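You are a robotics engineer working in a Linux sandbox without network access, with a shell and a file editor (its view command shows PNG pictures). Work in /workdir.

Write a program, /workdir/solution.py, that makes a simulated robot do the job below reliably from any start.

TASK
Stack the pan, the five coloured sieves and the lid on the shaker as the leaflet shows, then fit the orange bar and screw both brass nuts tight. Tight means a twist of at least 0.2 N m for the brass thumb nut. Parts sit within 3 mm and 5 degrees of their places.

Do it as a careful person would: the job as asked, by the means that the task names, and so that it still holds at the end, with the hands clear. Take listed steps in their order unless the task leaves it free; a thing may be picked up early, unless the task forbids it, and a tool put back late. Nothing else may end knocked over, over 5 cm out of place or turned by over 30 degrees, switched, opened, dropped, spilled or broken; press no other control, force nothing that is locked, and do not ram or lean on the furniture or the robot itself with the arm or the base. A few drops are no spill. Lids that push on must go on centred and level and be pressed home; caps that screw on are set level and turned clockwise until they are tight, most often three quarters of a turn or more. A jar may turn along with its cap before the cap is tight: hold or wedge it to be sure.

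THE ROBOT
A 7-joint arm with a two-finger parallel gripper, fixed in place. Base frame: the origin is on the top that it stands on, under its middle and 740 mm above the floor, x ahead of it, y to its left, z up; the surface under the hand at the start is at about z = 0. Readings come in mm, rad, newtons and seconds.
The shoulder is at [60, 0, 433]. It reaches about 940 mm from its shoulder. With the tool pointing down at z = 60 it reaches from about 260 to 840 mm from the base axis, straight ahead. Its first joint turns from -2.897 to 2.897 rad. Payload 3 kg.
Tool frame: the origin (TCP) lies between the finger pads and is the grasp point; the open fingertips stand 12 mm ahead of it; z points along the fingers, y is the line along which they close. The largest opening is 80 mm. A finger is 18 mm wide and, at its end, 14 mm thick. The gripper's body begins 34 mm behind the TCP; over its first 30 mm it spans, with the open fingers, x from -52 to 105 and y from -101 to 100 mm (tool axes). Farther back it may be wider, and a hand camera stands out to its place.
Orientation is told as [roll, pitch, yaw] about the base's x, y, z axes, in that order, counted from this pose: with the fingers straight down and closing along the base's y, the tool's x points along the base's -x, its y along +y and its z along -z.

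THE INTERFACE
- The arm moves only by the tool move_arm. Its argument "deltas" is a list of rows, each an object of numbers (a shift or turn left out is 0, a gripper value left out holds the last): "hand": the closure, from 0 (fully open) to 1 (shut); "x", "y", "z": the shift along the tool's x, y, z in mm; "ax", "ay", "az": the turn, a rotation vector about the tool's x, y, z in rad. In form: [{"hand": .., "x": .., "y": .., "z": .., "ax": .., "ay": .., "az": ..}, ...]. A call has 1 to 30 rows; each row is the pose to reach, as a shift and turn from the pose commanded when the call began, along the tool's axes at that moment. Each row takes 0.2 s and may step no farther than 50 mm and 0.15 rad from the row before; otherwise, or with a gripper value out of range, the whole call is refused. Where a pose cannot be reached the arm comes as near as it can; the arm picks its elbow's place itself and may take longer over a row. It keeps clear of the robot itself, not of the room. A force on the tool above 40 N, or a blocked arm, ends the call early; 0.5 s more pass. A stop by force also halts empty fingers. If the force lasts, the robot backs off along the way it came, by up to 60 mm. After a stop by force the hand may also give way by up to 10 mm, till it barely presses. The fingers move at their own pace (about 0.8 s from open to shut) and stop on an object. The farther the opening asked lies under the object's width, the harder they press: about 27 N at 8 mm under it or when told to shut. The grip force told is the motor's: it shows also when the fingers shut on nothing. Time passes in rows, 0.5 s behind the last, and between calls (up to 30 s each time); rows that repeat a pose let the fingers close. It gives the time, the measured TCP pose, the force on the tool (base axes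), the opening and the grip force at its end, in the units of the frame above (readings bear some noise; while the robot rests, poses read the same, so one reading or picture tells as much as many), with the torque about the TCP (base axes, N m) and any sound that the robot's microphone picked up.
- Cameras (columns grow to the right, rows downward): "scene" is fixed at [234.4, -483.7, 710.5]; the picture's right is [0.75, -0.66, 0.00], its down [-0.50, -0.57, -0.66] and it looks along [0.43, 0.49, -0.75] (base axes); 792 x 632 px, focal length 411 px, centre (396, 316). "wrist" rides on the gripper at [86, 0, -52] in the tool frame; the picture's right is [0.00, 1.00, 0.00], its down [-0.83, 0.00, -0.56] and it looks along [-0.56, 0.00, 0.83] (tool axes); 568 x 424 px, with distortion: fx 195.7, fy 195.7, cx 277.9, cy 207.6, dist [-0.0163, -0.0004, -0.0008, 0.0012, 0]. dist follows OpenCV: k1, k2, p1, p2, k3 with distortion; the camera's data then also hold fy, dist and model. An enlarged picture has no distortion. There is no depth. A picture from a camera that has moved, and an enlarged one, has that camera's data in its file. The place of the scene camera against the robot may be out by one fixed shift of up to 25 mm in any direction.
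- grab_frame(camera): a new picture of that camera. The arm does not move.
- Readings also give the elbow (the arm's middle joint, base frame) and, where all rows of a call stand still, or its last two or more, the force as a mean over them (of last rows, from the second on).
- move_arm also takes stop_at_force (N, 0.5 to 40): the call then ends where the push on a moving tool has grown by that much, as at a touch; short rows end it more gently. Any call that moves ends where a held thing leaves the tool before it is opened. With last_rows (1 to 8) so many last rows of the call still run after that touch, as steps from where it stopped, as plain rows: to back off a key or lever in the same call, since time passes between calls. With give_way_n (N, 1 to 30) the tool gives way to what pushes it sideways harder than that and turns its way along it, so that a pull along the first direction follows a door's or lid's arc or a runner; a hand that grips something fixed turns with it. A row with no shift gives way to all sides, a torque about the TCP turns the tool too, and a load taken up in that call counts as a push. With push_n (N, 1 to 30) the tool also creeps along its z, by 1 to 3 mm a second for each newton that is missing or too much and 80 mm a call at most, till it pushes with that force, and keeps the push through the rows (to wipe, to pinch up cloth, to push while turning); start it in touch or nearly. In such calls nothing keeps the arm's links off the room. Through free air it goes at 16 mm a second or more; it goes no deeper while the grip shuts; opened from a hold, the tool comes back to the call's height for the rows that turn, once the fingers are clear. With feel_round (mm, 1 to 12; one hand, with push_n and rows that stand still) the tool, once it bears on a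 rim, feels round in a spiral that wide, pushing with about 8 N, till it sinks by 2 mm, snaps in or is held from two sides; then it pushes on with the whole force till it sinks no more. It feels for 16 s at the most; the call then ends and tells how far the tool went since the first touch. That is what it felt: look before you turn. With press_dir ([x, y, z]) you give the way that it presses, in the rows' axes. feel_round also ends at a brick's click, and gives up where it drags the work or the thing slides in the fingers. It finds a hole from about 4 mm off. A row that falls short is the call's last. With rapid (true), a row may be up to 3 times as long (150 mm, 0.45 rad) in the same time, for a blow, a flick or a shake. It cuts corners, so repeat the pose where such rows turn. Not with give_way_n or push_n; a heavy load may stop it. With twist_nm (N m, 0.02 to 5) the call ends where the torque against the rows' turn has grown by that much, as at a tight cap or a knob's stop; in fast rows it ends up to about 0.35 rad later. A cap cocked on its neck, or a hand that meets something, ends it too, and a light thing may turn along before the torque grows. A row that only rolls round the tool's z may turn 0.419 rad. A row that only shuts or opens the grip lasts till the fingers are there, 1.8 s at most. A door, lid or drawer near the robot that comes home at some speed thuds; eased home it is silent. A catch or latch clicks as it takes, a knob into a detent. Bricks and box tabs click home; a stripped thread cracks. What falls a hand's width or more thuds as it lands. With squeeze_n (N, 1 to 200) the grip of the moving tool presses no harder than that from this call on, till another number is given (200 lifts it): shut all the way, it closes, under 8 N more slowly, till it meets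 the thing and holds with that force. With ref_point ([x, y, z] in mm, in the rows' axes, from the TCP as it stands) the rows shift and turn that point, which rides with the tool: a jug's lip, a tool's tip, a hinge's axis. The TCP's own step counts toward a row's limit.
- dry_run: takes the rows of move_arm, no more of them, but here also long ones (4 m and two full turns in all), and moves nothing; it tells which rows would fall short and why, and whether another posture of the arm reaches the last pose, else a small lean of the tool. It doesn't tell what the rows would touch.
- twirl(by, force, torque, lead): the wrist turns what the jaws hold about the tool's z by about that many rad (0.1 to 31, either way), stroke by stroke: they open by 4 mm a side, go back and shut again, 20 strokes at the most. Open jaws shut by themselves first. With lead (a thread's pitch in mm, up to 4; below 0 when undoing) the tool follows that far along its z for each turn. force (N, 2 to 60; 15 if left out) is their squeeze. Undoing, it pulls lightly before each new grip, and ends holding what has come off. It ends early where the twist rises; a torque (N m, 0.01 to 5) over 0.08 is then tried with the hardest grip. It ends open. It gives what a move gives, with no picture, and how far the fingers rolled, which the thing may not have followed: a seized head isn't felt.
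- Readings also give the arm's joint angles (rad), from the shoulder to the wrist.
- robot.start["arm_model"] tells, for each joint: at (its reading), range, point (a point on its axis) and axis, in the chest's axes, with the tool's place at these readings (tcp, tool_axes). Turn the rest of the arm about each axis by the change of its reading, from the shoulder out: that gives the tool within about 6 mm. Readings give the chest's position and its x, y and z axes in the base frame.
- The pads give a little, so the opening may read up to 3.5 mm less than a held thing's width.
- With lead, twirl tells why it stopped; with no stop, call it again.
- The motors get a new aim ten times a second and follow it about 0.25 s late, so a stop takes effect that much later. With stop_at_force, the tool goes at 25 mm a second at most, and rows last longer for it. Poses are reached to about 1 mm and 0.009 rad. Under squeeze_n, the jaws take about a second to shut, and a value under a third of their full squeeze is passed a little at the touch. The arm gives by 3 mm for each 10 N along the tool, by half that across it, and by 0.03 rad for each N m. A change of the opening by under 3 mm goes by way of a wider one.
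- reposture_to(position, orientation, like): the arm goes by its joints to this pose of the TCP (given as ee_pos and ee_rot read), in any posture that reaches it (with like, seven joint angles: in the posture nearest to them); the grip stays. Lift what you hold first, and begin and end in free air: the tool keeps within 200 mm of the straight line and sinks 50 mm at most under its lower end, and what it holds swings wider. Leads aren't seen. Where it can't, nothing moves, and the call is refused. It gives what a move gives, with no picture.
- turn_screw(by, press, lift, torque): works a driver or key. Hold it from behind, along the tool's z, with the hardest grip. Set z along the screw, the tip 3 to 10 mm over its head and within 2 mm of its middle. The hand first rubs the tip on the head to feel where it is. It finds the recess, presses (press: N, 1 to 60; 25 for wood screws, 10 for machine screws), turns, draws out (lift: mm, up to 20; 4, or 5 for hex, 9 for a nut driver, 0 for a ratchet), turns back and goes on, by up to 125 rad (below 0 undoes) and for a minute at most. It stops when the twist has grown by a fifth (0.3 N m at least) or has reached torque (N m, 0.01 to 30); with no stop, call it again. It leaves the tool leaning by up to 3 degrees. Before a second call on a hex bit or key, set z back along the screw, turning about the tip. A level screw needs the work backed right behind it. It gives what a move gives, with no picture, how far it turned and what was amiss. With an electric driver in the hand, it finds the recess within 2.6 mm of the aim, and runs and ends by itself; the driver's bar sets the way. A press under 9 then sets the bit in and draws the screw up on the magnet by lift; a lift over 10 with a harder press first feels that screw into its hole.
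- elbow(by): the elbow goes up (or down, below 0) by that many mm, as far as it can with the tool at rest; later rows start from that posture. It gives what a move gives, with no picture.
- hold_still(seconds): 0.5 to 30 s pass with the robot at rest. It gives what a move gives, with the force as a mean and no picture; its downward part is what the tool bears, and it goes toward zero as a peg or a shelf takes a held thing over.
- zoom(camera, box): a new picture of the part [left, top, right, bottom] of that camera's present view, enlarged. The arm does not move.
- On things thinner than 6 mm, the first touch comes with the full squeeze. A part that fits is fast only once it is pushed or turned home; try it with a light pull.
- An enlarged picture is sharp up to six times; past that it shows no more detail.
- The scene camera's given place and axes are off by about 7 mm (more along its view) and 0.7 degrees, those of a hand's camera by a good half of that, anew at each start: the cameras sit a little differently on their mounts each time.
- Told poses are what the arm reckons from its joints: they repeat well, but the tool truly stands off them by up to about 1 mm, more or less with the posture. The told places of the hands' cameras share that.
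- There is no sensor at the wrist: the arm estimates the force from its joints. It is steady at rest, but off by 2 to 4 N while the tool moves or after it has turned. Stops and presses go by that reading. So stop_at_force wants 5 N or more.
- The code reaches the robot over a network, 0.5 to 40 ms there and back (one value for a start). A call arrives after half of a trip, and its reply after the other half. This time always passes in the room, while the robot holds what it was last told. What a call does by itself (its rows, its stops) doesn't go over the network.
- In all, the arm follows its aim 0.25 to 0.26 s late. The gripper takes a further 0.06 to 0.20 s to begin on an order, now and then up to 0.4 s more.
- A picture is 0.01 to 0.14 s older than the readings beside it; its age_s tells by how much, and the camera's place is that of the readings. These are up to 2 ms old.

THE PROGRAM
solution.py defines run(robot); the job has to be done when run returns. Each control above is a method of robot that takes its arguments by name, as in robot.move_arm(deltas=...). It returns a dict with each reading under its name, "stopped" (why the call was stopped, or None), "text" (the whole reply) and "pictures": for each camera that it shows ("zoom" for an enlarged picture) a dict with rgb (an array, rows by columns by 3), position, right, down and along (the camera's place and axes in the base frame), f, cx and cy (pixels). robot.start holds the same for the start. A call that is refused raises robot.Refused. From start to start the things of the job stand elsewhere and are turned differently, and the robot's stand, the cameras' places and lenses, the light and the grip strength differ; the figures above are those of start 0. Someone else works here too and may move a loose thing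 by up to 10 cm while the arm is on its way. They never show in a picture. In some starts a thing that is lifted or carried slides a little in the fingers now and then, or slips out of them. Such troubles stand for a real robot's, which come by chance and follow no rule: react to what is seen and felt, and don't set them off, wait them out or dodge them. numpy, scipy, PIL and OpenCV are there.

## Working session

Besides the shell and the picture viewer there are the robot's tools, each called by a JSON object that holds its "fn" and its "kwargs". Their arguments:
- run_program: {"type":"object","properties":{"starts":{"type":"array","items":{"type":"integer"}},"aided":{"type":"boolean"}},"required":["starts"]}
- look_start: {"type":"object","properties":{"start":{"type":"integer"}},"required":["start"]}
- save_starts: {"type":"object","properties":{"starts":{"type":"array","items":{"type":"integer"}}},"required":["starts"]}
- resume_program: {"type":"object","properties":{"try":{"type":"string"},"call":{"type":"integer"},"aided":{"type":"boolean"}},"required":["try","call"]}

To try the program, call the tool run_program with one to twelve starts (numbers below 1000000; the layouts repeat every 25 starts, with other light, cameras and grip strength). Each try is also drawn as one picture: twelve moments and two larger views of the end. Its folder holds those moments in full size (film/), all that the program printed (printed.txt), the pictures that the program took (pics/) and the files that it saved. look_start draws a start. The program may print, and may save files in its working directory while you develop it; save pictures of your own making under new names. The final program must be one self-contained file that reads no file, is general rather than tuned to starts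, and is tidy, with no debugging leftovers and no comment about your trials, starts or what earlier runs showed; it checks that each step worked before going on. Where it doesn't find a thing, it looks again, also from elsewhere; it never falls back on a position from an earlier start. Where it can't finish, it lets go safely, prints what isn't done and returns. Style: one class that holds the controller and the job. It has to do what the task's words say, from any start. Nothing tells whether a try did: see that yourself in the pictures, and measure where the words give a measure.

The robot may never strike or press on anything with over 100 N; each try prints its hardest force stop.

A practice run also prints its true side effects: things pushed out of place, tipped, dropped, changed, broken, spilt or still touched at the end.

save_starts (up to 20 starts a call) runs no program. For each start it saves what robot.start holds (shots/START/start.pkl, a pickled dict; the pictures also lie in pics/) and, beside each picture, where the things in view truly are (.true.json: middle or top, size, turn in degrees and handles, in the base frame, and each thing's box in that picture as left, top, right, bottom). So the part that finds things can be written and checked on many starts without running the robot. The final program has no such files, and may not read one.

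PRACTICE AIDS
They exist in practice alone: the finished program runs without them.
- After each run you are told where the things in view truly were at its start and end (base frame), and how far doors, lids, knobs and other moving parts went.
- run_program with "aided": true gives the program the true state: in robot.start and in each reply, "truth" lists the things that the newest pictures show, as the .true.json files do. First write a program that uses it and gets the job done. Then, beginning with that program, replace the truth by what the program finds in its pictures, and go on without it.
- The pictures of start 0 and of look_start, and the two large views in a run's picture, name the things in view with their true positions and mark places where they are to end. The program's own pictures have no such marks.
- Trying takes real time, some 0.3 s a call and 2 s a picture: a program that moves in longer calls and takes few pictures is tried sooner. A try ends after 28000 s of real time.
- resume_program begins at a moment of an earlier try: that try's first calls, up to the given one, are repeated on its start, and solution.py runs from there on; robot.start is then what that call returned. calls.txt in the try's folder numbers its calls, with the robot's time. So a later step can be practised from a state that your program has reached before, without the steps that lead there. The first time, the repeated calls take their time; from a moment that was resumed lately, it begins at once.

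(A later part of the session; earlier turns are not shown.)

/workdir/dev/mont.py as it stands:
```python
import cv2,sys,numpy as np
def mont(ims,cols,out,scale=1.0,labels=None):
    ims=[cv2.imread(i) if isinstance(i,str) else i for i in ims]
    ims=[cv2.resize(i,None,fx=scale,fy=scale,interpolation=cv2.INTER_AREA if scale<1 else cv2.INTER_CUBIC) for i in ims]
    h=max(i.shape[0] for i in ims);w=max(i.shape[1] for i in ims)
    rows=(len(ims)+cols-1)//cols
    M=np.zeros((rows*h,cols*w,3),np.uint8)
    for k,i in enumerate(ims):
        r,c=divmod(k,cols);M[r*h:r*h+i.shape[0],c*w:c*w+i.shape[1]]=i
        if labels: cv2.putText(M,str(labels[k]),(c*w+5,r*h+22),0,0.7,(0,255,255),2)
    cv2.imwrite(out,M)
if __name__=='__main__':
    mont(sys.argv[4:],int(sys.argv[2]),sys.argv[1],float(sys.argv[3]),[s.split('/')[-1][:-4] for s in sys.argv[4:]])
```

```bash
cd /workdir/dev && cat s1_vision.py
```

```text
# ------------------------------------------------------------------------------------ pictures


def gradients(rgb):
    """An image with its colour slopes and their noise level."""
    rgb = rgb.astype(np.float32)
    smooth = cv2.GaussianBlur(rgb, (0, 0), 1.1)
    gx, gy = (cv2.Sobel(smooth, -1, *order, scale=1 / 8) for order in ((1, 0), (0, 1)))
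    grain = np.percentile(np.sqrt((gx ** 2 + gy ** 2).sum(-1)), 35)
    return dict(rgb=rgb, slopes=(gx, gy), grain=max(0.25, grain))


def make_view(picture):
    """A picture with its camera."""
    axes = np.array([picture["right"], picture["down"], picture["along"]], float)
    return SimpleNamespace(
        **gradients(picture["rgb"]), eye=np.array(picture["position"], float),
        axes=Rotation.from_matrix(axes).as_matrix(), f=picture["f"],
        centre=np.array([picture["cx"], picture["cy"]]) - 0.5, hand=None)


def camera_pose(view):
    pose = shift(*view.eye)
    pose[:3, :3] = view.axes.T
    return pose


def place_camera(view, pose):
    view.eye, view.axes = pose[:3, 3], pose[:3, :3].T


def project(view, points):
    local = (points - view.eye) @ view.axes.T
    return view.f * local[..., :2] / np.maximum(local[..., 2:], 1e-3) + view.centre


def pixels_per_mm(view, points):
    return view.f / np.maximum((points - view.eye) @ view.axes[2], 1.0)


def read(image, pixels, outside=0.0):
    """The image's values at a 2-D array of pixel places."""
    return cv2.remap(image, pixels.astype(np.float32), None, cv2.INTER_LINEAR,
                     borderValue=(outside,) * 4)


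def in_sight(view, points):
    """Which points lie within the picture and not behind the gripper."""
    pixels = project(view, points)
    seen = ((pixels > 2) & (pixels < np.array(view.rgb.shape[1::-1]) - 3)).all(-1)
    if view.hand is not None:
        to_tool = inverse(view.tool)
        eye = apply(to_tool, view.eye)
        rays = apply(to_tool, points) - eye + 1e-9
        for low, high in view.hand:
            a, b = (low - eye) / rays, (high - eye) / rays
            enter, leave = np.minimum(a, b).max(-1), np.maximum(a, b).min(-1)
            seen &= (enter > leave) | (enter > 1) | (leave < 0)
    return seen


def unhidden(shape, pose, view, points):
    """Which points, given in a shape's frame, show in the view."""
    rays = unit(apply(inverse(pose), view.eye) - points)
    x, y, z = (points[:, None] + rays[:, None] * np.arange(0.7, 90, 1.1)[:, None]).T
    radius, inside = np.hypot(x, y), np.zeros(x.shape, bool)
    for inner, outer, bottom, top in shape.get("tubes", ()):
        inside |= (radius >= inner) & (radius < outer) & (z > bottom) & (z < top)
    for half_x, half_y, top in shape.get("boxes", ()):
        inside |= (abs(x) < half_x) & (abs(y) < half_y) & (z > 0) & (z < top)
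    return ~inside.any(0) & in_sight(view, apply(pose, points))


def edges_of(shape, eye):
    """Points on a shape's edges and their tangents, in its frame."""
    edges, around = [], np.cross([0, 0, 1], ring(1, 0, 60))
    for x, radius, z in shape["circles"] + shape.get("holes", []):
        edges.append((ring(radius, z, 60, x), around))
    for half_x, half_y, z in shape.get("frames", ()):
        edges.append((lattice(span(half_x - 3, 6), [-half_y, half_y], z), [1, 0, 0]))
        edges.append((lattice([-half_x, half_x], span(half_y - 3, 4), z), [0, 1, 0]))
    for x, radius, bottom, top in shape.get("posts", ()):
        graze = np.arccos(min(1, radius / np.hypot(eye[0] - x, eye[1])))
        for angle in np.arctan2(eye[1], eye[0] - x) + np.array([-graze, graze]):
            edges.append((lattice(x + radius * np.cos(angle), radius * np.sin(angle),
                                  np.linspace(bottom, top, 10)), [0, 0, 1]))
    return (np.concatenate([points for points, _ in edges]),
            np.concatenate([np.broadcast_to(way, points.shape) for points, way in edges]))


def outline(shape, pose, view):
    """A shape's visible edge points (in its frame) and the edges' normals in the picture."""
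    points, tangents = edges_of(shape, apply(inverse(pose), view.eye))
    seen = unhidden(shape, pose, view, points)
    points, tangents = points[seen], tangents[seen]
    along = unit(project(view, apply(pose, points + 0.1 * tangents))
                 - project(view, apply(pose, points)))
    return points, along[:, ::-1] * [1, -1]


def doubled(directions):
    """Directions in a plane with their angles doubled, so that opposite ones become the same."""
    x, y = directions[:, 0], directions[:, 1]
    return np.c_[x * x - y * y, 2 * x * y]


def edge_field(slopes, grain, blur):
    """Each pixel's edge direction as a double-angle vector, nearly one long on a clear edge."""
    gx, gy = slopes
    field = np.dstack([(gx * gx - gy * gy).sum(-1), 2 * (gx * gy).sum(-1)])
    field = cv2.GaussianBlur(field, (0, 0), blur)
    power = np.linalg.norm(field, axis=-1)
    around = cv2.GaussianBlur(power, (0, 0), 2 + 2 * blur)
    return field / (0.7 * power + 0.5 * around + float(2.5 * grain) ** 2)[..., None]


def best_match(shape, view, pose, freedom):
    """Searches round a pose, from coarse to fine, for the one whose outline lies best on edges.

    freedom: how far each of the pose's six numbers may be off.
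    """
    points, normals = outline(shape, pose, view)
    if len(points) < 20:
        return pose
    thinning = len(points) // 160 + 1
    points, wanted = points[::thinning], doubled(normals[::thinning])
    levers = np.r_[1, 1, 1, np.sqrt((points ** 2).sum(1).mean() - (points ** 2).mean(0))]
    scale, chance = pixels_per_mm(view, pose[:3, 3]), np.random.default_rng(0)
    steps = chance.uniform(-1, 1, (1500, 6)) * freedom
    for coarseness in np.geomspace(max(1.2, (levers * freedom).max() / 4), 0.4, 6):
        turns = Rotation.from_rotvec(steps[:, 3:]).as_matrix()
        pixels = project(view, apply(pose, points @ turns.transpose(0, 2, 1) + steps[:, None, :3]))
        left, top = (max(0, int(pixels[..., i].min()) - 8) for i in (0, 1))
        right, bottom = (int(pixels[..., i].max()) + 8 for i in (0, 1))
        field = edge_field([s[top:bottom, left:right] for s in view.slopes], view.grain,
                           np.clip(0.5 * coarseness * scale, 0.5, 10))
        scores = (read(field, pixels - (left, top)) * wanted).sum((1, 2))
        best = steps[np.argsort(-scores)[:25]]
        jitter = chance.normal(size=(600, 6)) * np.minimum(freedom, coarseness / levers) / 2
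        steps = np.r_[best, np.repeat(best, 24, 0) + jitter].clip(np.negative(freedom), freedom)
    return nudged(pose, steps[0])


def edge_marks(shape, pose, view, reach):
    """The picture's edges that lie within reach (mm) of the outline's points."""
    points, normals = outline(shape, pose, view)
    if not len(points):
        return None
    world = apply(pose, points)
    pixels, scale = project(view, world), pixels_per_mm(view, world)
    taps = np.linspace(-1, 1, 31)
    offsets = np.maximum(reach * scale, 2.0)[:, None] * taps
    gx, gy = (read(s, pixels[:, None] + offsets[..., None] * normals[:, None])
              for s in view.slopes)
    nx, ny = normals.T[..., None, None]
    across = np.linalg.norm(gx * nx + gy * ny, axis=-1)
    along = np.linalg.norm(gx * ny - gy * nx, axis=-1)
    peak = (across > 2.5 * view.grain) & (across > 2 * along)
    peak[:, 1:-1] &= (across[:, 1:-1] >= across[:, :-2]) & (across[:, 1:-1] > across[:, 2:])
    peak[:, [0, -1]] = False
    best = (peak * np.sqrt(across) * np.exp(-1.5 * taps ** 2)).argmax(1)
    found = peak.any(1)
    pixels += offsets[np.arange(len(points)), best, None] * normals
    return SimpleNamespace(view=view, points=points[found], normals=normals[found],
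                           pixels=pixels[found], sought=len(points),
                           noise=np.hypot(0.6, 0.12 * scale[found]))


def misfit(marks, pose):
    """How far each edge mark lies off the outline, in units of its noise."""
    offsets = project(marks.view, apply(pose, marks.points)) - marks.pixels
    return (offsets * marks.normals).sum(1) / marks.noise


def solve(errors, step, freedom, rounds=5):
    """Adjusts step to make errors(step) small, giving little heed to those that stay large.

    freedom: how far each of step's numbers is likely to be from zero.
    """
    freedom = np.asarray(freedom, float)
    for _ in range(rounds):
        now = errors(step)
        slopes = np.array([errors(step + 1e-3 * row) - now for row in np.diag(freedom)]) * 1e3
        weighted = slopes / (1 + (now / max(1, 2 * np.median(abs(now)))) ** 2)
        step = step - freedom * np.linalg.solve(weighted @ slopes.T + 9 * np.eye(len(step)),
                                                weighted @ now + 9 * step / freedom)
    return step


def locate(shape, view, expected, freedom):
    """A shape's pose near the expected one, and the share of its outline that lies on edges."""
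    pose = best_match(shape, view, expected, freedom)
    step = step_between(expected, pose)
    for reach in (1.3, 0.9, 0.8):
        marks = edge_marks(shape, pose, view, reach)
        if marks is None or len(marks.points) < 20:
            return pose, 0.0
        step = solve(lambda trial, m=marks: misfit(m, nudged(expected, trial)), step, freedom)
        pose = nudged(expected, step)
    return pose, (abs(misfit(marks, pose)) < 2).sum() / max(50, marks.sought)


def flatten(view, plane, half_x, half_y, step):
    """The picture laid out on a plane: the grid's points, their colours and which are seen."""
    x, y = np.meshgrid(span(half_x, step), span(half_y, step))
    points = apply(plane, np.dstack([x, y, 0 * x]))
    return points, read(view.rgb, project(view, points)), in_sight(view, points)


def peaks(score, spacing, count, least):
    """Rows and columns of the highest local maxima."""
    tops = (score >= cv2.dilate(score, np.ones((spacing, spacing)))) & (score > least)
    return sorted(zip(*np.nonzero(tops)), key=lambda place: -score[place])[:count]


def turned_grid(half, step, yaw):
    """The coordinates of a square grid's points along axes that are turned by yaw."""
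    x, y = np.meshgrid(*[np.arange(-(half // step), half // step + 1) * step] * 2)
    return x * np.cos(yaw) + y * np.sin(yaw), y * np.cos(yaw) - x * np.sin(yaw)


def zone_mean(image, zone):
    return cv2.filter2D(image.astype(np.float32), -1, (zone / zone.sum()).astype(np.float32))


def shaker_guesses(view, around, half, step):
    """Poses where the picture shows a bright ring on a dark mat within a bright border."""
    points, rgb, seen = flatten(view, shift(*around[:2], SEAT_Z + 3), half, half, step)
    light = np.log(rgb.mean(-1) + 20)
    radius = np.hypot(*turned_grid(110, step, 0))
    inner = zone_mean(light, radius < 32)
    hoop = zone_mean(light, abs(radius - 38.5) < 3) - inner
    yaws = np.arange(18) * np.pi / 18
    scores = []
    for yaw in yaws:
        a, b = turned_grid(110, step, yaw)
        beyond = np.maximum(abs(a) - 87, abs(b) - 45)
        mat = (beyond < -3) & (radius > 45)
        dark = np.max([inner, zone_mean(light, mat & (a > 0)), zone_mean(light, mat & (a < 0))], 0)
        border = np.minimum(*(zone_mean(light, (abs(beyond - 4) < 4) & (side * b > 0))
                              for side in (-1, 1)))
        scores.append(border - dark)
    score = np.sqrt(np.max(scores, 0).clip(0) * hoop.clip(0))
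    score *= zone_mean(seen, radius < 60) > 0.9
    return [shift(*points[i, j, :2]) @ turn(z=yaws[np.argmax([s[i, j] for s in scores])])
            for i, j in peaks(score, 25, 4, 0.08)]


def find_shaker(views, around, half):
    """The shaker's pose as the best of these views shows it, or None."""
    found = [(0.55, None)]
    for view in views:
        for pose in shaker_guesses(view, around, half, 3):
            pose, quality = locate(SHAPES["shaker"], view, pose, (10, 10, 10, 0.02, 0.02, 0.13))
            found.append((quality, levelled(pose, 0)))
    return max(found, key=lambda entry: entry[0])[1]


def calibrate(views, mount, shaker):
    """The wrist camera's pose in the tool frame and the shaker's pose that best fit the views."""
    shape, marks = SHAPES["shaker"], []
    for view in views:
        pose, quality = locate(shape, view, shaker, (18, 18, 12, 0.02, 0.02, 0.05))
        if quality > 0.5:
            marks.append(edge_marks(shape, pose, view, 0.8))
    if len(marks) < 3:
        return None

    def poses(trial):
        for view in views:
            place_camera(view, view.tool @ nudged(mount, trial[:6]))
        return nudged(mount, trial[:6]), nudged(shaker, trial[6:])

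    def errors(trial):
        pose = poses(trial)[1]
        return np.concatenate([misfit(m, pose) for m in marks])

    step = np.zeros(12)
    for _ in range(3):
        step = solve(errors, step, (4, 4, 4, 0.01, 0.01, 0.01, 10, 10, 0.2, 0.002, 0.002, 0.1))
        marks = [edge_marks(shape, poses(step)[1], m.view, 0.8) for m in marks]
    return poses(step)


def stitched(tiles):
    """One view made of enlarged pictures that were all taken from the same pose."""
    f = tiles[0].f
    corners = np.concatenate([(np.array([(1, 1), np.array(t.rgb.shape[1::-1]) - 2]) - t.centre)
                              * f / t.f for t in tiles])
    centre, (width, height) = -corners.min(0), np.ptp(corners, axis=0).astype(int)
    rays = (np.dstack(np.meshgrid(np.arange(width), np.arange(height))) - centre) / f
    rgb = np.full((height, width, 3), np.nan, np.float32)
    for tile in tiles:
        rgb = np.where(np.isnan(rgb), read(tile.rgb, rays * tile.f + tile.centre, np.nan), rgb)
    return SimpleNamespace(**{**vars(tiles[0]), **gradients(np.nan_to_num(rgb)), "centre": centre})


def part_guesses(shape, view, area, count=10):
    """Upright poses on the table where the picture has edges like those of a shape's top face.

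    area: a pose on the table with the half length and half width to search round it.
    """
    plane, half_x, half_y = area
    step = 1.0 if max(shape["half"]) < 20 else 2.0
    grid, rgb, _ = flatten(view, plane @ shift(z=shape["face"]), half_x, half_y, step)
    field = edge_field(gradients(rgb)["slopes"], view.grain, 0.8)
    points, tangents = edges_of(shape, np.array([0, 0, 1000]))
    top, reach = abs(points[:, 2] - shape["face"]) < 2, int(np.hypot(*shape["half"]) / step) + 1
    yaws = np.arange(0, np.pi, 0.07) if "frames" in shape else [0.0]
    score, which = np.zeros(grid.shape[:2], np.float32), np.zeros(grid.shape[:2])
    for yaw in yaws:
        columns, rows, _ = np.rint(apply(turn(z=yaw), points[top]) / step).astype(int).T + reach
        kernel = np.zeros((2 * reach + 1, 2 * reach + 1, 2), np.float32)
        np.add.at(kernel, (rows, columns), -doubled(apply(turn(z=yaw), tangents[top])) / top.sum())
        match = sum(cv2.filter2D(field[..., i], -1, kernel[..., i]) for i in (0, 1))
        score, which = np.maximum(score, match), np.where(match > score, yaw, which)
    return [shift(*grid[place][:2]) @ turn(z=yaw_of(plane) + which[place])
            for place in peaks(score, 9, count, 0.22)]


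def colour_at(shape, pose, view, rings):
    """The hue (degrees), saturation and brightness along rings (x, radius, z) of a part."""
    points = np.concatenate([ring(radius, z, 40, x) for x, radius, z in rings])
    points = points[unhidden(shape, pose, view, points)]
    if not len(points):
        return np.full(3, np.nan)
    rgb = np.median(read(view.rgb, project(view, apply(pose, points))[None]), 1, keepdims=True)
    return cv2.cvtColor(rgb, cv2.COLOR_RGB2HSV)[0, 0]


def name_of(form, pose, view):
    """Which of the kit's parts a thing of this form is, going by its colour; None if none."""
    shape = SHAPES[form]
    hue, saturation, brightness = colour_at(shape, pose, view, shape["paint"])
    for name, (middle, spread, least) in HUES.items():
        if (form_of(name) == form and saturation > least
                and abs((hue - middle + 180) % 360 - 180) < spread):
            return name
    if form == "sieve" and saturation < 0.45:
        floor = colour_at(shape, pose, view, [(0, radius, 8.5) for radius in (8, 16, 24)])[2]
        return "black" if brightness < 0.72 * floor else "pan"
    return "lid" if form == "lid" and saturation < 0.45 else None


def find_parts(view, area, forms):
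    """The kit's parts that stand upright on the bench within an area."""
    found = []
    for form in forms:
        shape = SHAPES[form]
        for guess in part_guesses(shape, view, area):
            pose, quality = locate(shape, view, guess, leeway(shape, 4, 1.5, 0.01))
            name = name_of(form, pose, view)
            if quality > LEAST_QUALITY and name:
                found.append((quality, make_part(name, levelled(pose, 0))))
    parts = []
    for _, part in sorted(found, key=lambda entry: -entry[0]):
        if all(distance(part.pose, other.pose) > 22 for other in parts):
            parts.append(part)
    return parts


def bench_map(view, area):
    """A grid on the bench, which of its points are seen bare and which are seen covered."""
    grid, rgb, seen = flatten(view, *area, MAP_STEP)
    light = np.log(cv2.GaussianBlur(rgb, (0, 0), 0.7) + 10)
    chroma = light[..., :2] - light[..., 1:]
    near = seen & (np.linalg.norm(grid - area[0][:3, 3], axis=-1) < 280)
    likeness = (chroma @ [1, 1j]) / complex(*np.median(chroma[near], 0))
    bare = ((abs(np.angle(likeness)) < 0.3) & (abs(likeness) > 0.45) & (abs(likeness) < 1.7)
            & (light.mean(-1) > np.median(light[near]) - 0.75))
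    bare = cv2.morphologyEx(bare.astype(np.uint8), cv2.MORPH_CLOSE, np.ones((3, 3))) > 0
    return grid, seen & bare, seen & ~bare


def leaflet_balls(grid, bare, covered, grid_yaw):
    """The leaning leaflet as balls, found by its long straight foot; none if it isn't seen."""
    half = LEAFLET_WIDTH / 2
    best, foot = 0.55, None
    for yaw in np.r_[span(0.3, 0.03), np.pi + span(0.3, 0.03)]:
        a, b = turned_grid(half + 60, MAP_STEP, yaw)
        behind = abs(b - 15) < 15
        score = (zone_mean(covered, behind & (abs(a) < half))
                 * zone_mean(bare, (abs(b + 10) < 10) & (abs(a) < half))
                 * (2 + zone_mean(bare, behind & (abs(abs(a) - half - 25) < 20))) / 3)
        if score.max() > best:
            best = score.max()
            foot = shift(*grid.reshape(-1, 3)[score.argmax()]) @ turn(z=grid_yaw + yaw)
    if foot is None:
        return np.zeros((0, 4))
    sheet = lattice(span(half, 21), 0, np.linspace(0, LEAFLET_HEIGHT, 14))
    return balls_at(apply(foot @ turn(x=-LEAFLET_LEAN), sheet), 6)


def clutter_balls(grid, covered, eye, known):
    """Low heaps of balls where the bench is covered by something other than the known balls."""
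    depth = cv2.distanceTransform(covered.astype(np.uint8), cv2.DIST_L2, 3)[::3, ::3] * MAP_STEP
    fringe = (depth > 0) & (depth < 50)
    points = grid[::3, ::3][fringe]
    points[:, 2] = np.minimum(10 + 1.5 * depth[fringe], 55)
    stretch = eye[2] / (eye[2] - known[:, 2])
    shadows = eye[:2] + (known[:, :2] - eye[:2]) * stretch[:, None]
    return balls_at(points[(cdist(points[:, :2], shadows) > 20 + known[:, 3] * stretch).all(1)], 5)
```

```bash
cd /workdir/dev && cat s2_arm.py && cat d2.py && cat util.py show.py ed.py
```

```text
# ------------------------------------------------------------------------------------- the arm

SHOULDER = np.array([60.0, 0.0, 433.0])
# Each link's offset along x, its offset along z and the sine of its twist.
LINKS = [(0, 0, 0), (0, 0, -1), (0, 316, 1), (82.5, 0, 1), (-82.5, 384, -1), (0, 0, 1),
         (88, 207, 1)]
JOINT_SIGNS = np.array([1, 1, 1, -1, 1, -1, 1])
JOINT_ZEROS = np.array([0, 0, 0, 0, 0, np.pi, np.pi])
JOINT_LOW = np.array([-2.78, -1.65, -2.78, 0.62, -2.78, -0.50, -3.55])
JOINT_HIGH = np.array([2.78, 1.65, 2.78, 2.99, 2.78, 3.05, 1.98])

# The arm's bulk: (link, low corner, high corner, rounding of the edges along z).
ARM_BLOCKS = [
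    (6, (-22, -102, -100), (22, 102, -34), 8),     # gripper body
    (6, (-52, -17, -92), (-20, 17, -38), 0),       # its plug
    (6, (70, -13, -76), (105, 13, -36), 0),        # camera
    (6, (20, -6, -104), (75, 6, -56), 0),          # its bracket
    (6, (-44, -44, -290), (44, 44, -100), 44),     # flange
    (6, (-32, -90, -145), (32, 0, -100), 8),
    (6, (-8, 0, -128), (8, 104, -100), 0),
    (5, (-53, -55, -130), (53, 55, 61), 53),       # wrist
    (5, (0, -55, -49), (64, 74, 56), 0),
    (4, (-48, 39, -170), (48, 131, 6), 30),        # forearm
    (4, (-62, -62, -330), (62, 82, -150), 62),
    (3, (-64, -64, -120), (64, 64, 120), 64),      # elbow
]
# The robot's own plate, column and post, as balls (x, y, z, radius).
STAND = np.concatenate([
    lattice([-190, 135], np.arange(-140, 231, 10), 95, 7),
    lattice(np.arange(-190, 136, 10), [-140, 230], 95, 7),
    lattice(60, 0, np.arange(130, 420, 30), 75),
    lattice(-145, 185, np.arange(120, 900, 40), 40)])


def finger_blocks(opening):
    """The fingers' bulk, listed like the arm's."""
    blocks = []
    for thickness, back, front in ((15, -6, 12), (24, -34, -6)):
        near, far = opening / 2, opening / 2 + thickness
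        blocks += [(6, (-10, near, back), (10, far, front), 0),
                   (6, (-10, -far, back), (10, -near, front), 0)]
    return blocks


def link_pose(index, angle):
    along_x, along_z, sin_twist = LINKS[index]
    cos_twist, cos, sin = 1 - abs(sin_twist), np.cos(angle), np.sin(angle)
    pose = np.zeros(np.shape(angle) + (4, 4))
    pose[..., 0, 0], pose[..., 0, 1] = cos, -sin
    pose[..., 1, 0], pose[..., 1, 1] = sin * cos_twist, cos * cos_twist
    pose[..., 2, 0], pose[..., 2, 1] = sin * sin_twist, cos * sin_twist
    pose[..., 2] = 0, -sin_twist, cos_twist, 0
    pose[..., 3] = along_x, -along_z * sin_twist, along_z * cos_twist, 1
    return pose


def link_poses(joints):
    """The poses of the seven links (the last is the tool's), for one posture or many."""
    angles = JOINT_SIGNS * joints + JOINT_ZEROS
    poses = [shift(*SHOULDER)]
    for index in range(7):
        poses.append(poses[-1] @ link_pose(index, angles[..., index]))
    return np.array(poses[1:])


def within_range(joints):
    return bool(((joints > JOINT_LOW) & (joints < JOINT_HIGH)).all())


def postures(tool, swing):
    """The elbow-up postures that reach a tool pose with the wrist swung so far round the tool."""
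    shoulder = apply(inverse(tool), SHOULDER)
    t7 = swing - np.arctan2(-shoulder[1], -shoulder[0])
    wrist = tool @ inverse(link_pose(6, t7))
    x, y, z = apply(inverse(wrist), SHOULDER)
    upper, crank, fore = LINKS[2][1], LINKS[3][0], LINKS[4][1]
    a, b = np.hypot(upper, crank), np.hypot(fore, crank)
    cos_elbow = (a * a + b * b - x * x - y * y - z * z) / (2 * a * b)
    if abs(cos_elbow) > 1:
        return []
    t4 = np.arccos(cos_elbow) - np.pi - np.arctan(crank / upper) - np.arctan(crank / fore)
    sin_wrist = (crank * np.sin(t4) - upper * np.cos(t4) - fore) / np.hypot(x, y)
    if abs(sin_wrist) > 1:
        return []
    found, middle = [], (JOINT_LOW + JOINT_HIGH) / 2
    for bend in (np.arcsin(sin_wrist), np.pi - np.arcsin(sin_wrist)):
        t6 = bend - np.arctan2(y, x)
        t5 = np.arctan2(z, x * np.cos(t6) - y * np.sin(t6))
        arm = wrist @ inverse(link_pose(3, t4) @ link_pose(4, t5) @ link_pose(5, t6))
        for side in (1, -1):
            angles = [np.arctan2(side * arm[1, 2], side * arm[0, 2]), side * tilt_of(arm),
                      np.arctan2(side * arm[2, 1], -side * arm[2, 0]), t4, t5, t6, t7]
            joints = (angles - JOINT_ZEROS) * JOINT_SIGNS
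            joints = (joints - middle + np.pi) % (2 * np.pi) - np.pi + middle
            if within_range(joints) and abs(joints[2]) < 1.6:
                found.append(joints)
    return found


def follow(joints, goal):
    """The postures that the arm passes when its tool goes straight to the goal."""
    start = link_poses(joints)[6]
    step, passed = step_between(start, goal), []
    count = int(np.linalg.norm(step[:3]) / 15 + np.linalg.norm(step[3:]) / 0.1) + 1
    for share in np.r_[np.arange(1, count + 1) / count, 1]:
        links, aim = link_poses(joints), nudged(start, share * step)
        axes, places = links[:, :3, 2], links[:, :3, 3] / 1000
        jacobian = np.c_[np.cross(axes, places[6] - places), axes].T * JOINT_SIGNS
        error = step_between(links[6], aim).reshape(2, 3) @ links[6, :3, :3].T / [[1000], [1]]
        joints = joints + np.linalg.pinv(jacobian) @ error.ravel()
        passed.append(joints)
    return passed


def make_body(opening, load=None):
    """The fingers' and the arm's blocks as arrays; load is the part in the hand."""
    blocks = [(*block, np.eye(4)) for block in finger_blocks(opening) + ARM_BLOCKS]
    if load is not None:
        (x, y), height = load.shape["half"], load.shape["height"]
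        blocks.append((6, (-x, -y, 0), (x, y, height), y * is_round(load.shape), load.pose))
    links, low, high, rounding, poses = map(np.array, zip(*blocks))
    return SimpleNamespace(links=links, half=(high - low) / 2, rounding=rounding[:, None],
                           poses=poses @ [shift(*middle) for middle in (low + high) / 2])


def clearances(body, joints, balls, floor):
    """Each block's distance from the nearest ball (x, y, z, radius) or from the floor."""
    poses = link_poses(joints)[body.links] @ body.poses
    local = poses[:, :3, :3].transpose(0, 2, 1) @ (balls[:, :3].T - poses[:, :3, 3:])
    x, y, z = (abs(local) - body.half[..., None]).transpose(1, 0, 2)

    def past_corner(a, b):
        return np.sqrt(a.clip(0) ** 2 + b.clip(0) ** 2) + np.maximum(a, b).clip(None, 0)

    gaps = past_corner(past_corner(x + body.rounding, y + body.rounding) - body.rounding, z)
    lowest = poses[:, 2, 3] - (abs(poses[:, 2, :3]) * body.half).sum(1)
    return np.minimum((gaps - balls[:, 3]).min(1), lowest - floor)




import pickle, time, traceback, builtins, sys
np.set_printoptions(precision=2,suppress=True,linewidth=200)
OUT=open('out.txt','w'); LOG=[]; ME=[]
def say(*a): builtins.print(f"{ME[0].t if ME else 0:6.1f}",*a,file=OUT,flush=True)
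def print(*a): say('PRINT',*a)
def rel(T):
    s=ME[0]; L=inverse(s.shaker)@T if s.shaker is not None else T
    return f"({L[0,3]:.1f},{L[1,3]:.1f},{L[2,3]:.1f}|z {L[0,2]:.3f},{L[1,2]:.3f},{L[2,2]:.1f}|x {np.degrees(np.arctan2(L[1,0],L[0,0])):.0f})"
_locate=locate; LAST=[None]
def locate(shape,view,expected,freedom):
    r=_locate(shape,view,expected,freedom); LAST[0]=r; return r
class Dev(SieveStacker):
    t=0
    def note(self,reply,*a,**k):
        self.t=reply['time_s']; self.reply=reply
        try: return super().note(reply,*a,**k)
        finally:
            tx=reply['text']
            if reply['stopped'] or any(w in tx for w in('reach','leant','thud','crack','rolled')): say('  NOTE',sys._getframe(1).f_code.co_name,rel(self.tool) if ME else '',reply['force'],self.opening,'|'.join(l for l in tx.split('\n') if l.split(':')[0] not in reply or l.startswith(('stopped','sound')))[:260])
    def enlarge(self,box):
        v=super().enlarge(box); d={k:x for k,x in vars(v).items() if k not in('slopes','rgb')}
        f=sys._getframe(1); names=[]
        while f: names.append(f.f_code.co_name); f=f.f_back
        d.update(rgb=v.rgb.astype(np.uint8),tag=[n for n in names if n in vars(SieveStacker) and n not in('look','measure','work','fit')],mount=self.mount,opening=self.opening,t=self.t); LOG.append(d); return v
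    def measure(self,name,expected,*a,**k):
        r=super().measure(name,expected,*a,**k); p,q=LAST[0]; LOG[-1].update(name=name,expected=expected,pose=p,quality=q,args=a)
        say('  meas',len(LOG)-1,'/'.join(LOG[-1]['tag'][:3]),name,f"q{q:.2f}",rel(p),'d',step_between(expected,p)[:3].round(1)); return r
    def plan(self,ways,*a,**k):
        t=time.time(); r=super().plan(ways,*a,**k); who=sys._getframe(1).f_code.co_name
        if who!='visit_lookouts' and sys._getframe(2).f_code.co_name!='plan_grasp' or r is None: say(' plan',who,f"{time.time()-t:.1f}s",r and (f"{r.cost:.1f}",rel(r.poses[0]),rel(r.poses[-1]),str(r.joints)))
        return r
    def route(self,goal):
        t=time.time(); r=super().route(goal)
        if len(r)>1 or time.time()-t>2: say('  route',f"{time.time()-t:.1f}s",*[rel(link_poses(q)[6]) for q in r[:-1]])
        return r
    def travel(self,goal):
        super().travel(goal); e=np.linalg.norm(link_poses(goal)[:,:3,3]-link_poses(self.joints)[:,:3,3],axis=1)
        if e.max()>8: say('  posture off',e.round(0),self.joints-goal)
    def survey(self,*a):
        t=time.time(); super().survey(*a); say(' survey',f"{time.time()-t:.1f}s",*[p.name+rel(p.pose).split('|')[0]+(f" tilt {tilt_of(p.pose):.2f}" if tilt_of(p.pose)>.02 else '')+')' for p in self.loose],'leaflet',apply(inverse(self.shaker),self.leaflet[:,:3].mean(0)).round() if len(self.leaflet) else None,'clutter',len(self.clutter))
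    def move(self,goal,*a,**k):
        r=super().move(goal,*a,**k); who=sys._getframe(1).f_code.co_name
        if who in('ease_down','lower_onto','tighten'): say('   mv',who,(step_between(goal,self.tool)*[1,1,1,1e3,1e3,1e3]).round(1),self.reply['force'],self.opening)
        return r
    def fit(self,target):
        say('FIT',target.name); return super().fit(target)
def run(robot):
    s=Dev(robot); ME.append(s); t=time.time()
    try: s.work()
    except Exception: say('CRASH',traceback.format_exc())
    say('END real',round(time.time()-t),'shaker',s.shaker[:2,3],np.degrees(yaw_of(s.shaker)).round(1))
    pickle.dump((s.shaker,LOG),open('log.pkl','wb'))
    pickle.dump({k:v for k,v in vars(s).items() if k not in('robot','lens','reply')},open('state.pkl','wb'))
import pickle,cv2,numpy as np,sys,glob
from mont import mont
np.set_printoptions(precision=2,suppress=True,linewidth=200)
def load(n):
    return pickle.load(open(glob.glob(f'/workdir/runs/{n:03d}_*/**/log.pkl',recursive=True)[0],'rb'))
def bgr(d): return np.ascontiguousarray(d['rgb'][...,::-1])
def views(path):
    import sv
    from types import SimpleNamespace
    S,L=pickle.load(open(path+'/log.pkl','rb')); out=[]
    for d in L:
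        v=sv.make_view(dict(rgb=d['rgb'],right=d['axes'][0],down=d['axes'][1],along=d['axes'][2],position=d['eye'],f=d['f'],cx=0,cy=0))
        for k in d:
            if k!='rgb': setattr(v,k,d[k])
        out.append(v)
    return S,out
def im(v): return np.ascontiguousarray(v.rgb[...,::-1]).astype(np.uint8)
def draw(img,v,shape,T,col=(0,255,0)):
    import sv
    p,_=sv.outline(shape,T,v)
    for u in sv.project(v,sv.apply(T,p)): cv2.circle(img,(int(round(u[0]*4)),int(round(u[1]*4))),3,col,-1,cv2.LINE_AA,2)
    return img
def mkview(d):
    import sv
    v=sv.make_view(dict(rgb=d['rgb'],right=d['axes'][0],down=d['axes'][1],along=d['axes'][2],position=d['eye'],f=d['f'],cx=0,cy=0))
    for k in d:
        if k not in('rgb','grain'): setattr(v,k,d[k])
    return v
def log(pat): return pickle.load(open(glob.glob('/workdir/runs/'+pat)[0]+'/log.pkl','rb'))
# show.py run scale cols idx...
from sv import *
from util import *
p=glob.glob('../runs/'+sys.argv[1])[0]; S,L=pickle.load(open(p+'/log.pkl','rb')); ims=[];lab=[]
for a in sys.argv[4:]:
    d=L[int(a.strip('r'))]; v=mkview(d); img=im(v)
    if 'pose' in d and 'r' not in a: draw(img,v,SHAPES[form_of(d['name'])],d['pose'])
    ims.append(img); lab.append(a+' '+d.get('name',''))
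mont(ims,int(sys.argv[3]),'a.png',float(sys.argv[2]),lab)
class Ed:
    def __init__(s,f): s.f='/workdir/dev/'+f; s.s=open(s.f).read()
    def rep(s,a,b):
        assert a in s.s,('missing',a[:60]); s.s=s.s.replace(a,b); return s
    def sub(s,a,b,new):
        i=s.s.index(a); j=s.s.index(b,i+1) if b else len(s.s); s.s=s.s[:i]+new+s.s[j:]; return s
    def save(s): open(s.f,'w').write(s.s)
```

```bash
cd /workdir/dev && sed -n 1,330p s3_job.py
```

```text
# ------------------------------------------------------------------------------------- the job

Setback = RuntimeError  # a step didn't work out and may be tried again
ATTEMPTS = 5
HOVER = 50.0            # how far above a part the hand stops to look at it
SWINGS = (0, 0.15, -0.15, 0.3, -0.3, 0.5, -0.5, 0.75, -0.75)
LEANS = (0, 0.15, -0.15, 0.3, -0.3, 0.45, -0.45, 0.6, -0.6, 0.8)
# Tool places (x, y, z, yaw) in the shaker's frame from which the wrist camera overlooks the bench.
LOOKOUTS = [(0, -100, 420, 1.57), (60, 0, 330, 3.14), (0, 60, 400, -1.9), (0, 0, 330, 0.3)]


class SieveStacker:
    """Controls the robot and does the job."""

    def __init__(self, robot):
        self.robot = robot
        self.held = None       # the part in the hand; its pose is in the tool frame
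        self.loose = []        # the parts known to lie about
        self.fitted = []       # the parts that sit in their places
        self.shaker = None
        self.fixtures = STAND  # balls that the arm must keep clear of
        self.leaflet = self.clutter = np.zeros((0, 4))
        self.note(robot.start)
        self.lens = make_view(robot.start["pictures"]["wrist"])
        self.mount = self.told_mount = inverse(self.tool) @ camera_pose(self.lens)

    # --- moving

    def note(self, reply, may_stop=False):
        """Keeps a reply's readings and tells whether the call was stopped."""
        self.tool = shift(*reply["ee_pos"])
        self.tool[:3, :3] = Rotation.from_euler("xyz", reply["ee_rot"]).as_matrix()
        self.tool = self.tool @ FINGERS_DOWN
        self.joints = np.array(reply["joint angles"])
        self.opening = reply["gripper_width"]
        stopped = reply["stopped"]
        if self.held and (self.opening < 0.5 or "left the tool" in (stopped or "")):
            name, self.held = self.held.name, None
            raise Setback(f"the {name} slipped out of the fingers")
        if stopped and not may_stop:
            raise Setback(stopped)
        return bool(stopped)

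    def move(self, goal, pace=25.0, **guard):
        """Takes the tool straight to the goal, pace mm a row; tells whether the guard ended it."""
        step = step_between(self.tool, goal)
        count = min(30, int(max(np.linalg.norm(step[:3]) / pace,
                                np.linalg.norm(step[3:]) * 200 / pace)) + 1)
        rows = [dict(zip(("x", "y", "z", "ax", "ay", "az"), (step * i / count).tolist()))
                for i in range(1, count + 1)]
        stopped = self.note(self.robot.move_arm(deltas=rows, **guard), may_stop=bool(guard))
        if not stopped and distance(self.tool, goal) > 6:
            raise Setback("the arm fell short of its goal")
        return stopped

    def ease_down(self, goal):
        """Comes down to the goal in stages, each of which corrects the error of the last."""
        for height in (10, 6, 3, 0):
            if self.move(shift(z=height) @ goal, pace=4, stop_at_force=9):
                raise Setback("the hand met something on its way down")

    def set_fingers(self, opening):
        rows = [{"hand": 1 - opening / 80}] * 3
        self.note(self.robot.move_arm(deltas=rows, squeeze_n=200))

    def travel(self, goal):
        """Takes the arm through free air to a posture."""
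        for joints in self.route(goal):
            tool = link_poses(joints)[6]
            angles = Rotation.from_matrix((tool @ FINGERS_DOWN)[:3, :3]).as_euler("xyz")
            self.note(self.robot.reposture_to(
                position=tool[:3, 3].tolist(), orientation=angles.tolist(), like=joints.tolist()))

    # --- planning

    def obstacles(self, apart_from=None):
        return np.concatenate([self.fixtures, self.leaflet] + [
            bulk(part) for part in self.loose + self.fitted if part is not apart_from])

    def plan(self, ways, opening, apart_from=None):
        """The best of some ways, with the posture in which to begin it; None if none is clear.

        A way is a cost and the tool poses that lead in straight lines up to the work.
        """
        body, balls = make_body(opening), self.obstacles(apart_from)
        is_finger = np.arange(len(body.links)) < 4
        floor, comfort = np.where(is_finger, -20, 0), np.where(is_finger, 10, 20)

        def crowding(path):
            gaps = np.min([clearances(body, joints, balls, floor) for joints in path], 0)
            if gaps.min() < 2 or not within_range(np.array(path)):
                return np.inf
            near = cdist(self.clutter[:, :3], link_poses(path[0])[6:, :3, 3])[:, 0] < 140
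            if near.any():
                gaps = np.minimum(gaps, clearances(body, path[0], self.clutter[near], floor))
            return ((comfort - gaps).clip(0) ** 2 / comfort).sum()

        best = SimpleNamespace(cost=np.inf)
        trials = [(cost + 10 * abs(swing), poses, swing) for cost, poses in ways for swing in SWINGS]
        for least, poses, swing in sorted(trials, key=lambda trial: trial[0]):
            if least > best.cost - 1:
                break
            for joints in postures(poses[-1], swing):
                slack = np.minimum(joints - JOINT_LOW, JOINT_HIGH - joints)
                cost = least + abs(joints - self.joints).sum() / 2 + 20 * (0.2 - slack).clip(0).sum()
                if cost + crowding([joints]) >= best.cost:
                    continue
                path = [joints]
                for pose in poses[-2::-1]:
                    path += follow(path[-1], pose)
                cost += crowding(path) + 2 * abs(np.diff(path, axis=0)).sum()
                if cost < best.cost and distance(link_poses(path[-1])[6], poses[0]) < 1:
                    best = SimpleNamespace(cost=cost, poses=poses, joints=path[-1])
        return best if best.cost < np.inf else None

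    def waypoints(self, goal):
        """Postures through which the arm might go from where it is to the goal."""
        points = []
        for end, height in itertools.product((self.joints, goal), (130, 220, 320)):
            tool = link_poses(end)[6]
            if tool[2, 3] < height:
                points.append(follow(end, shift(z=height - tool[2, 3]) @ tool)[-1])
        if self.shaker is not None:
            for place in lattice(span(250, 125), [-240, -130, 0, 130], [110, 200, 320]):
                for joints in postures(self.shaker @ shift(*place) @ turn(z=2) @ FINGERS_DOWN, 0):
                    points += [np.r_[joints[:6], end[6]] for end in (self.joints, goal)]
        return [joints for joints in points if within_range(joints)]

    def leg_costs(self, nodes):
        """The cost of each leg between postures; a load is best carried low and over bare bench."""
        shares = np.linspace(0, 1, 7)[:, None, None, None]
        tools = link_poses(nodes[:, None] * (1 - shares) + nodes * shares)[6]
        places = tools[..., :3, 3]
        bow = np.linalg.norm(places - places[0] * (1 - shares) - places[-1] * shares, axis=-1)
        sag = np.minimum(places[0, ..., 2], places[-1, ..., 2]) - places[..., 2]
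        risk = np.ones(bow.shape)
        if self.held:
            places = (tools @ self.held.pose[:, 3])[..., :3]
            x, y, z = np.moveaxis(apply(inverse(self.shaker), places), -1, 0)
            risk += z / 150 + 6 * ((abs(x) < 150) & (abs(y) < 110))
            for part in self.loose:
                risk += np.linalg.norm(places[..., :2] - part.pose[:2, 3], axis=-1) < 70
        lengths = np.linalg.norm(np.diff(places, axis=0), axis=-1)
        costs = (lengths * (risk[1:] + risk[:-1]) / 2).sum(0) + 40 * cdist(nodes, nodes) + 150
        return np.where((bow.max(0) < 150) & (sag.max(0) < 35), costs, np.inf)

    def route(self, goal):
        """The postures by which the arm gets to the goal without touching anything."""
        body, balls = make_body(self.opening, self.held), self.obstacles()
        levers = np.array([700, 700, 400, 500, 250, 250, 110])

        def gaps(joints):
            return clearances(body, joints, balls, SHAPES["sieve"]["height"])

        needed = np.minimum(np.minimum(gaps(self.joints), gaps(goal)) - 2, 14)

        def is_clear(*ends):
            count = int(np.linalg.norm((ends[-1] - ends[0]) * levers) / 14) + 1
            return all((gaps(joints) >= needed).all()
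                       for joints in np.linspace(ends[0], ends[-1], count))

        nodes = np.array([self.joints, goal] + list(filter(is_clear, self.waypoints(goal))))
        costs = self.leg_costs(nodes)
        while True:
            totals, onward = dijkstra(costs, indices=1, return_predecessors=True)
            if np.isinf(totals[0]):
                raise Setback("there is no clear way for the arm")
            stops = [0]
            while stops[-1] != 1:
                stops.append(onward[stops[-1]])
            blocked = next((leg for leg in zip(stops, stops[1:])
                            if not is_clear(*nodes[list(leg)])), None)
            if blocked is None:
                return nodes[stops[1:]]
            costs[blocked] = costs[blocked[::-1]] = np.inf

    def plan_delivery(self, shape, in_hand, seat):
        """How to bring a part in from the side, over its seat and down on it."""
        ways = []
        for spin, side in itertools.product(same_looks(shape), (-1, 1)):
            work = seat @ spin @ inverse(in_hand)
            above = shift(z=max(30, shape["overlap"] + 18)) @ work
            gate = shift(*self.shaker[:3, 1] * side * 125) @ above
            behind = max(0, apply(inverse(self.shaker), gate[:3, 3])[1] + 125)
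            ways.append((behind / 50, [gate, above, work]))
        return self.plan(ways, shape["gape"])

    def plan_grasp(self, part, seat):
        """How to take hold of a part, if possible in a way that lets it go straight to its seat."""
        ways = []
        for x, y, tips in part.shape["grips"]:
            delivery = self.plan_delivery(
                part.shape, inverse(shift(x, y, tips + 12) @ FINGERS_DOWN), seat)
            onward = abs(x) / 3 + (min(delivery.cost, 40) if delivery else 40)
            for spin, lean in itertools.product(same_looks(part.shape), LEANS):
                height = tips + 12 * np.cos(lean) + 9 * abs(np.sin(lean))
                work = part.pose @ spin @ shift(x, y, height) @ FINGERS_DOWN @ turn(y=lean)
                ways.append((onward + 60 * abs(lean), [shift(z=HOVER) @ work, work]))
        return self.plan(ways, part.shape["gape"], part)

    def free_spots(self, shape):
        """Places on the bare bench, with their costs, where a part is easy to get at."""
        spots = apply(self.shaker, lattice(span(260, 20), span(260, 20), 0))
        things = np.concatenate([self.obstacles(), self.clutter])
        room = cdist(spots[:, :2], things[:, :2]).min(1) - shape["half"][0]
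        reach = np.linalg.norm(spots[:, :2] - SHOULDER[:2], axis=1)
        costs = (abs(reach - 520) / 30 + (70 - room).clip(0) / 4
                 + np.linalg.norm(spots - self.tool[:3, 3], axis=1) / 100)
        return [(costs[i], shift(*spots[i])) for i in np.argsort(costs) if room[i] > 15][:40:5]

    # --- looking

    def mounted(self, view, tool):
        view.tool = tool
        place_camera(view, tool @ self.mount)
        return view

    def enlarge(self, box):
        reply = self.robot.zoom(camera="wrist", box=[int(edge) for edge in box])
        view = make_view(reply["pictures"]["zoom"])
        tool = camera_pose(view) @ inverse(self.told_mount)
        tool[:3, 3] = self.tool[:3, 3]
        view.hand = [(np.array(low) - 1.0, np.array(high) + 1.0)
                     for _, low, high, _ in finger_blocks(self.opening) + ARM_BLOCKS[:1]]
        return self.mounted(view, tool)

    def look(self, points):
        """An enlarged wrist picture that takes in the points."""
        pixels = project(self.mounted(self.lens, self.tool), points)
        size = np.array(self.lens.rgb.shape[1::-1])
        low, high = pixels.min(0).clip(0, size), pixels.max(0).clip(0, size)
        half = size * np.clip(((high - low) / size).max(), 1 / 6, 1) / 2
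        middle = ((low + high) / 2).clip(half, size - half)
        return self.enlarge(np.r_[middle - half, middle + half])

    def panorama(self):
        """A sharp picture of all that the wrist camera sees ahead of the fingers."""
        return stitched([self.enlarge([left, top, left + 190, top + 142])
                         for top in (0, 126) for left in (189, 11, 367)])

    def measure(self, name, expected, sideways, upward, tilt, on_studs=False):
        """A part's pose, if a new picture shows it within this leeway of the expected one."""
        shape = SHAPES[form_of(name)]
        x, y = np.add(shape["half"], sideways)
        view = self.look(apply(expected, lattice([-x, x], [-y, y], [0, shape["height"]])))
        pose, quality = locate(dict(shape, holes=[]) if on_studs else shape, view, expected,
                               leeway(shape, sideways, upward, tilt))
        return pose if quality > LEAST_QUALITY else None

    def measure_held(self, on_studs=False):
        """Sees how the held part sits in the fingers."""
        for slide, tilt in ((5, 0.08), (12, 0.3), (18, 0.7)):
            pose = self.measure(self.held.name, self.tool @ self.held.pose, slide, slide, tilt,
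                                on_studs)
            if pose is not None:
                self.held.pose = inverse(self.tool) @ pose
                return pose
            self.note(self.robot.hold_still(seconds=0.5))
        raise Setback(f"the {self.held.name} can't be made out in the fingers")

    def visit_lookouts(self):
        """Takes the hand from lookout to lookout, pausing at each."""
        for x, y, z, yaw in LOOKOUTS:
            ways = [(20 * abs(extra), [self.shaker @ shift(x, y, z) @ turn(z=yaw + extra)
                                       @ FINGERS_DOWN]) for extra in span(0.9, 0.15)]
            way = self.plan(ways, self.opening)
            if way:
                self.travel(way.joints)
                yield

    def seek_shaker(self):
        """Finds the shaker roughly, turning the arm to look round if need be."""
        scene = make_view(self.robot.grab_frame(camera="scene")["pictures"]["scene"])
        first = self.joints.copy()
        for swivel in (0, 0.7, -0.7, 1.4, -1.4):
            if swivel and within_range(first + np.eye(7)[0] * swivel):
                self.travel(first + np.eye(7)[0] * swivel)
            whole = self.enlarge([0, 0, *self.lens.rgb.shape[1::-1]])
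            pose = find_shaker([whole, scene], np.zeros(3), 900)
            if pose is not None:
                return pose
        raise Setback("the shaker is nowhere to be seen")

    def set_shaker(self, pose):
        """Takes a pose for the shaker's, turned so that the robot stands on its -y side."""
        self.shaker = levelled(pose, 0) @ turn(z=np.pi * (apply(inverse(pose), SHOULDER)[1] > 0))
        self.fixtures = np.concatenate([STAND, shaker_bulk(self.shaker)])

    def take_bearings(self):
        """Measures where the shaker stands and how the wrist camera sits on the hand."""
        self.set_shaker(self.seek_shaker())
        extent = np.r_[lattice([-110, 110], [-70, 70], SEAT_Z), lattice([-95, 95], [-20, 20], 240)]
        views = []
        for _ in self.visit_lookouts():
            views.append(self.look(apply(self.shaker, extent)))
            closer = find_shaker(views[-1:], self.shaker[:3, 3], 180)
            if closer is not None:
                self.set_shaker(closer)
        result = calibrate(views, self.told_mount, self.shaker)
        if result is None:
            raise Setback("the shaker can't be made out well enough")
        self.mount = result[0]
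        self.set_shaker(result[1])

    def survey(self, wanted):
        """Looks over the bench, from one lookout after another, until these parts are found."""
        area, found = (self.shaker, 520, 380), []
        for index, _ in enumerate(self.visit_lookouts()):
            view = self.panorama()
            for part in find_parts(view, area, ("sieve", "lid", "bar", "nut")):
                x, y, _ = abs(apply(inverse(self.shaker), part.pose[:3, 3]))
                if (x > 100 or y > 60) and all(distance(part.pose, other.pose) > 22
                                               for other in found):
                    found.append(part)
            self.loose = found
            grid, bare, covered = bench_map(view, area)
            if not len(self.leaflet):
                self.leaflet = leaflet_balls(grid, bare, covered, yaw_of(self.shaker))
            if index == 0:
                known = [shaker_bulk(self.shaker)] + [bulk(part) for part in found + self.fitted]
                self.clutter = clutter_balls(grid, covered, view.eye, np.concatenate(known))
            if not Counter(wanted) - Counter(part.name for part in found):
                return

    # --- the steps of the job

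    def seats(self):
        """The parts in the order of their fitting, each with its place."""
        places = [(name, 0, SEAT_Z + NEST_PITCH * level) for level, name in enumerate(STACK)]
        places += [("bar", 0, BAR_Z), ("nut", -ROD_X, THREAD_START), ("nut", ROD_X, THREAD_START)]
```

```bash
cd /workdir/dev && sed -n 331,700p s3_job.py
```

```text
        return [make_part(name, self.shaker @ shift(x, 0, z)) for name, x, z in places]

    def find(self, name):
        if all(part.name != name for part in self.loose):
            self.survey([part.name for part in self.seats()[len(self.fitted):]])
        for part in self.loose:
            if part.name == name:
                return part
        raise Setback(f"the {name} is nowhere to be seen")

    def pick_up(self, target):
        part = self.find(target.name)
        way = self.plan_grasp(part, target.pose)
        if way is None:
            raise Setback(f"the hand can't get at the {part.name}")
        self.set_fingers(part.shape["gape"])
        self.travel(way.joints)
        pose = self.measure(part.name, part.pose, 6, 1.5, 0.01)
        if pose is None:
            raise Setback(f"the {part.name} is no longer where it was seen")
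        pose = levelled(pose, 0)
        work = pose @ inverse(part.pose) @ way.poses[-1]
        if self.move(shift(z=6) @ work, stop_at_force=8) or self.move(work, stop_at_force=8):
            raise Setback(f"the hand met something on its way to the {part.name}")
        self.set_fingers(0)
        if not max(0.5, part.shape["width"] - 4) < self.opening < part.shape["width"] + 4:
            raise Setback(f"the fingers didn't close on the {part.name}")
        self.loose = [other for other in self.loose if other is not part]
        self.held = make_part(part.name, inverse(self.tool) @ pose)
        self.move(shift(z=HOVER) @ self.tool)

    def release(self):
        part, self.held = self.held, None
        self.set_fingers(part.shape["gape"])
        return make_part(part.name, self.tool @ part.pose)

    def set_down(self):
        """Puts the held part on a free spot of the bench."""
        shape, ways = self.held.shape, []
        for (cost, spot), yaw in itertools.product(self.free_spots(shape), span(3, 0.5)):
            work = spot @ turn(z=yaw) @ inverse(self.held.pose)
            ways.append((cost, [shift(z=HOVER) @ work, work]))
        way = self.plan(ways, shape["gape"])
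        if way is None:
            raise Setback(f"there is no room to put the {self.held.name} down")
        spot = way.poses[-1] @ self.held.pose
        self.travel(way.joints)
        self.measure_held()
        self.move(shift(z=8) @ spot @ inverse(self.held.pose), stop_at_force=8)
        self.move(spot @ inverse(self.held.pose), pace=1.5, stop_at_force=7)
        self.loose.append(make_part(self.release().name, spot))
        self.move(shift(z=HOVER) @ self.tool)

    def lower_onto(self, seat):
        """Lowers the held part on its seat; tells whether it got there."""
        self.measure_held()
        work = seat @ inverse(self.held.pose)
        self.ease_down(shift(z=self.held.shape["overlap"] + 2) @ work)
        self.move(shift(z=-0.3) @ work, pace=1.5, stop_at_force=9)
        return sits_at(self.measure_held(on_studs=True), seat)

    def fit(self, target):
        """Fetches a part and puts it in its place."""
        if not self.held:
            self.pick_up(target)
        way = self.plan_delivery(target.shape, self.held.pose, target.pose)
        if way is None:
            self.set_down()
            return
        gate, above, work = way.poses
        seat = work @ self.held.pose
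        self.travel(way.joints)
        self.measure_held()
        self.move(above)
        if not self.lower_onto(seat):
            raise Setback(f"the {target.name} didn't go down into its place")
        self.release()
        self.move(shift(z=30) @ self.tool)
        if not sits_at(self.measure(target.name, seat, 5, 5, 0.08, on_studs=True), seat):
            raise Setback(f"the {target.name} doesn't sit in its place")
        self.fitted.append(target)
        if target.name in STACK:
            self.move(gate)

    def tighten(self, nut):
        """Runs a nut down its stud until it resists the twist."""
        grip = shift(z=nut.shape["grips"][0][2] + 12) @ FINGERS_DOWN
        ways = []
        for spin in same_looks(nut.shape):
            work = nut.pose @ spin @ grip
            rolls = [abs(joints[6] + 0.8) for joints in postures(work, 0)]
            ways.append((5 * min(rolls, default=3), [shift(z=30) @ work, work]))
        way = self.plan(ways, nut.shape["gape"], nut)
        self.travel(way.joints)
        self.ease_down(way.poses[-1])
        for _ in range(4):
            reply = self.robot.twirl(by=31, force=15, torque=NUT_TORQUE, lead=THREAD_PITCH)
            self.note(reply, may_stop=True)
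            if "rose" in reply["text"]:
                break
        self.set_fingers(0)
        resisted = self.move(self.tool @ turn(z=0.6), pace=8, twist_nm=NUT_TORQUE)
        self.set_fingers(nut.shape["gape"])
        self.move(shift(z=35) @ self.tool)
        pose = self.measure("nut", levelled(nut.pose, NUT_Z), 1, 9, 0.01, on_studs=True)
        if not resisted or pose is None or pose[2, 3] > NUT_Z + 1.5:
            raise Setback("the nut isn't tight yet")
        nut.pose = levelled(nut.pose, NUT_Z)

    def back_off(self):
        """Gets the hand out of whatever it was doing."""
        if not self.held:
            self.set_fingers(min(80, self.opening + 12))
            self.loose = []
        self.move(shift(z=40) @ self.tool)

    def work(self):
        self.take_bearings()
        for target in self.seats():
            for _ in range(ATTEMPTS):
                try:
                    if all(part is not target for part in self.fitted):
                        self.fit(target)
                    if any(part is target for part in self.fitted):
                        if target.name == "nut":
                            self.tighten(target)
                        break
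                except (Setback, self.robot.Refused) as trouble:
                    print(trouble)
                    if "nowhere" in str(trouble):
                        return
                    self.back_off()
            else:
                print("not done:", target.name)
                return
        self.move(shift(z=80) @ self.tool)
        print("done")


def run(robot):
    SieveStacker(robot).work()
```

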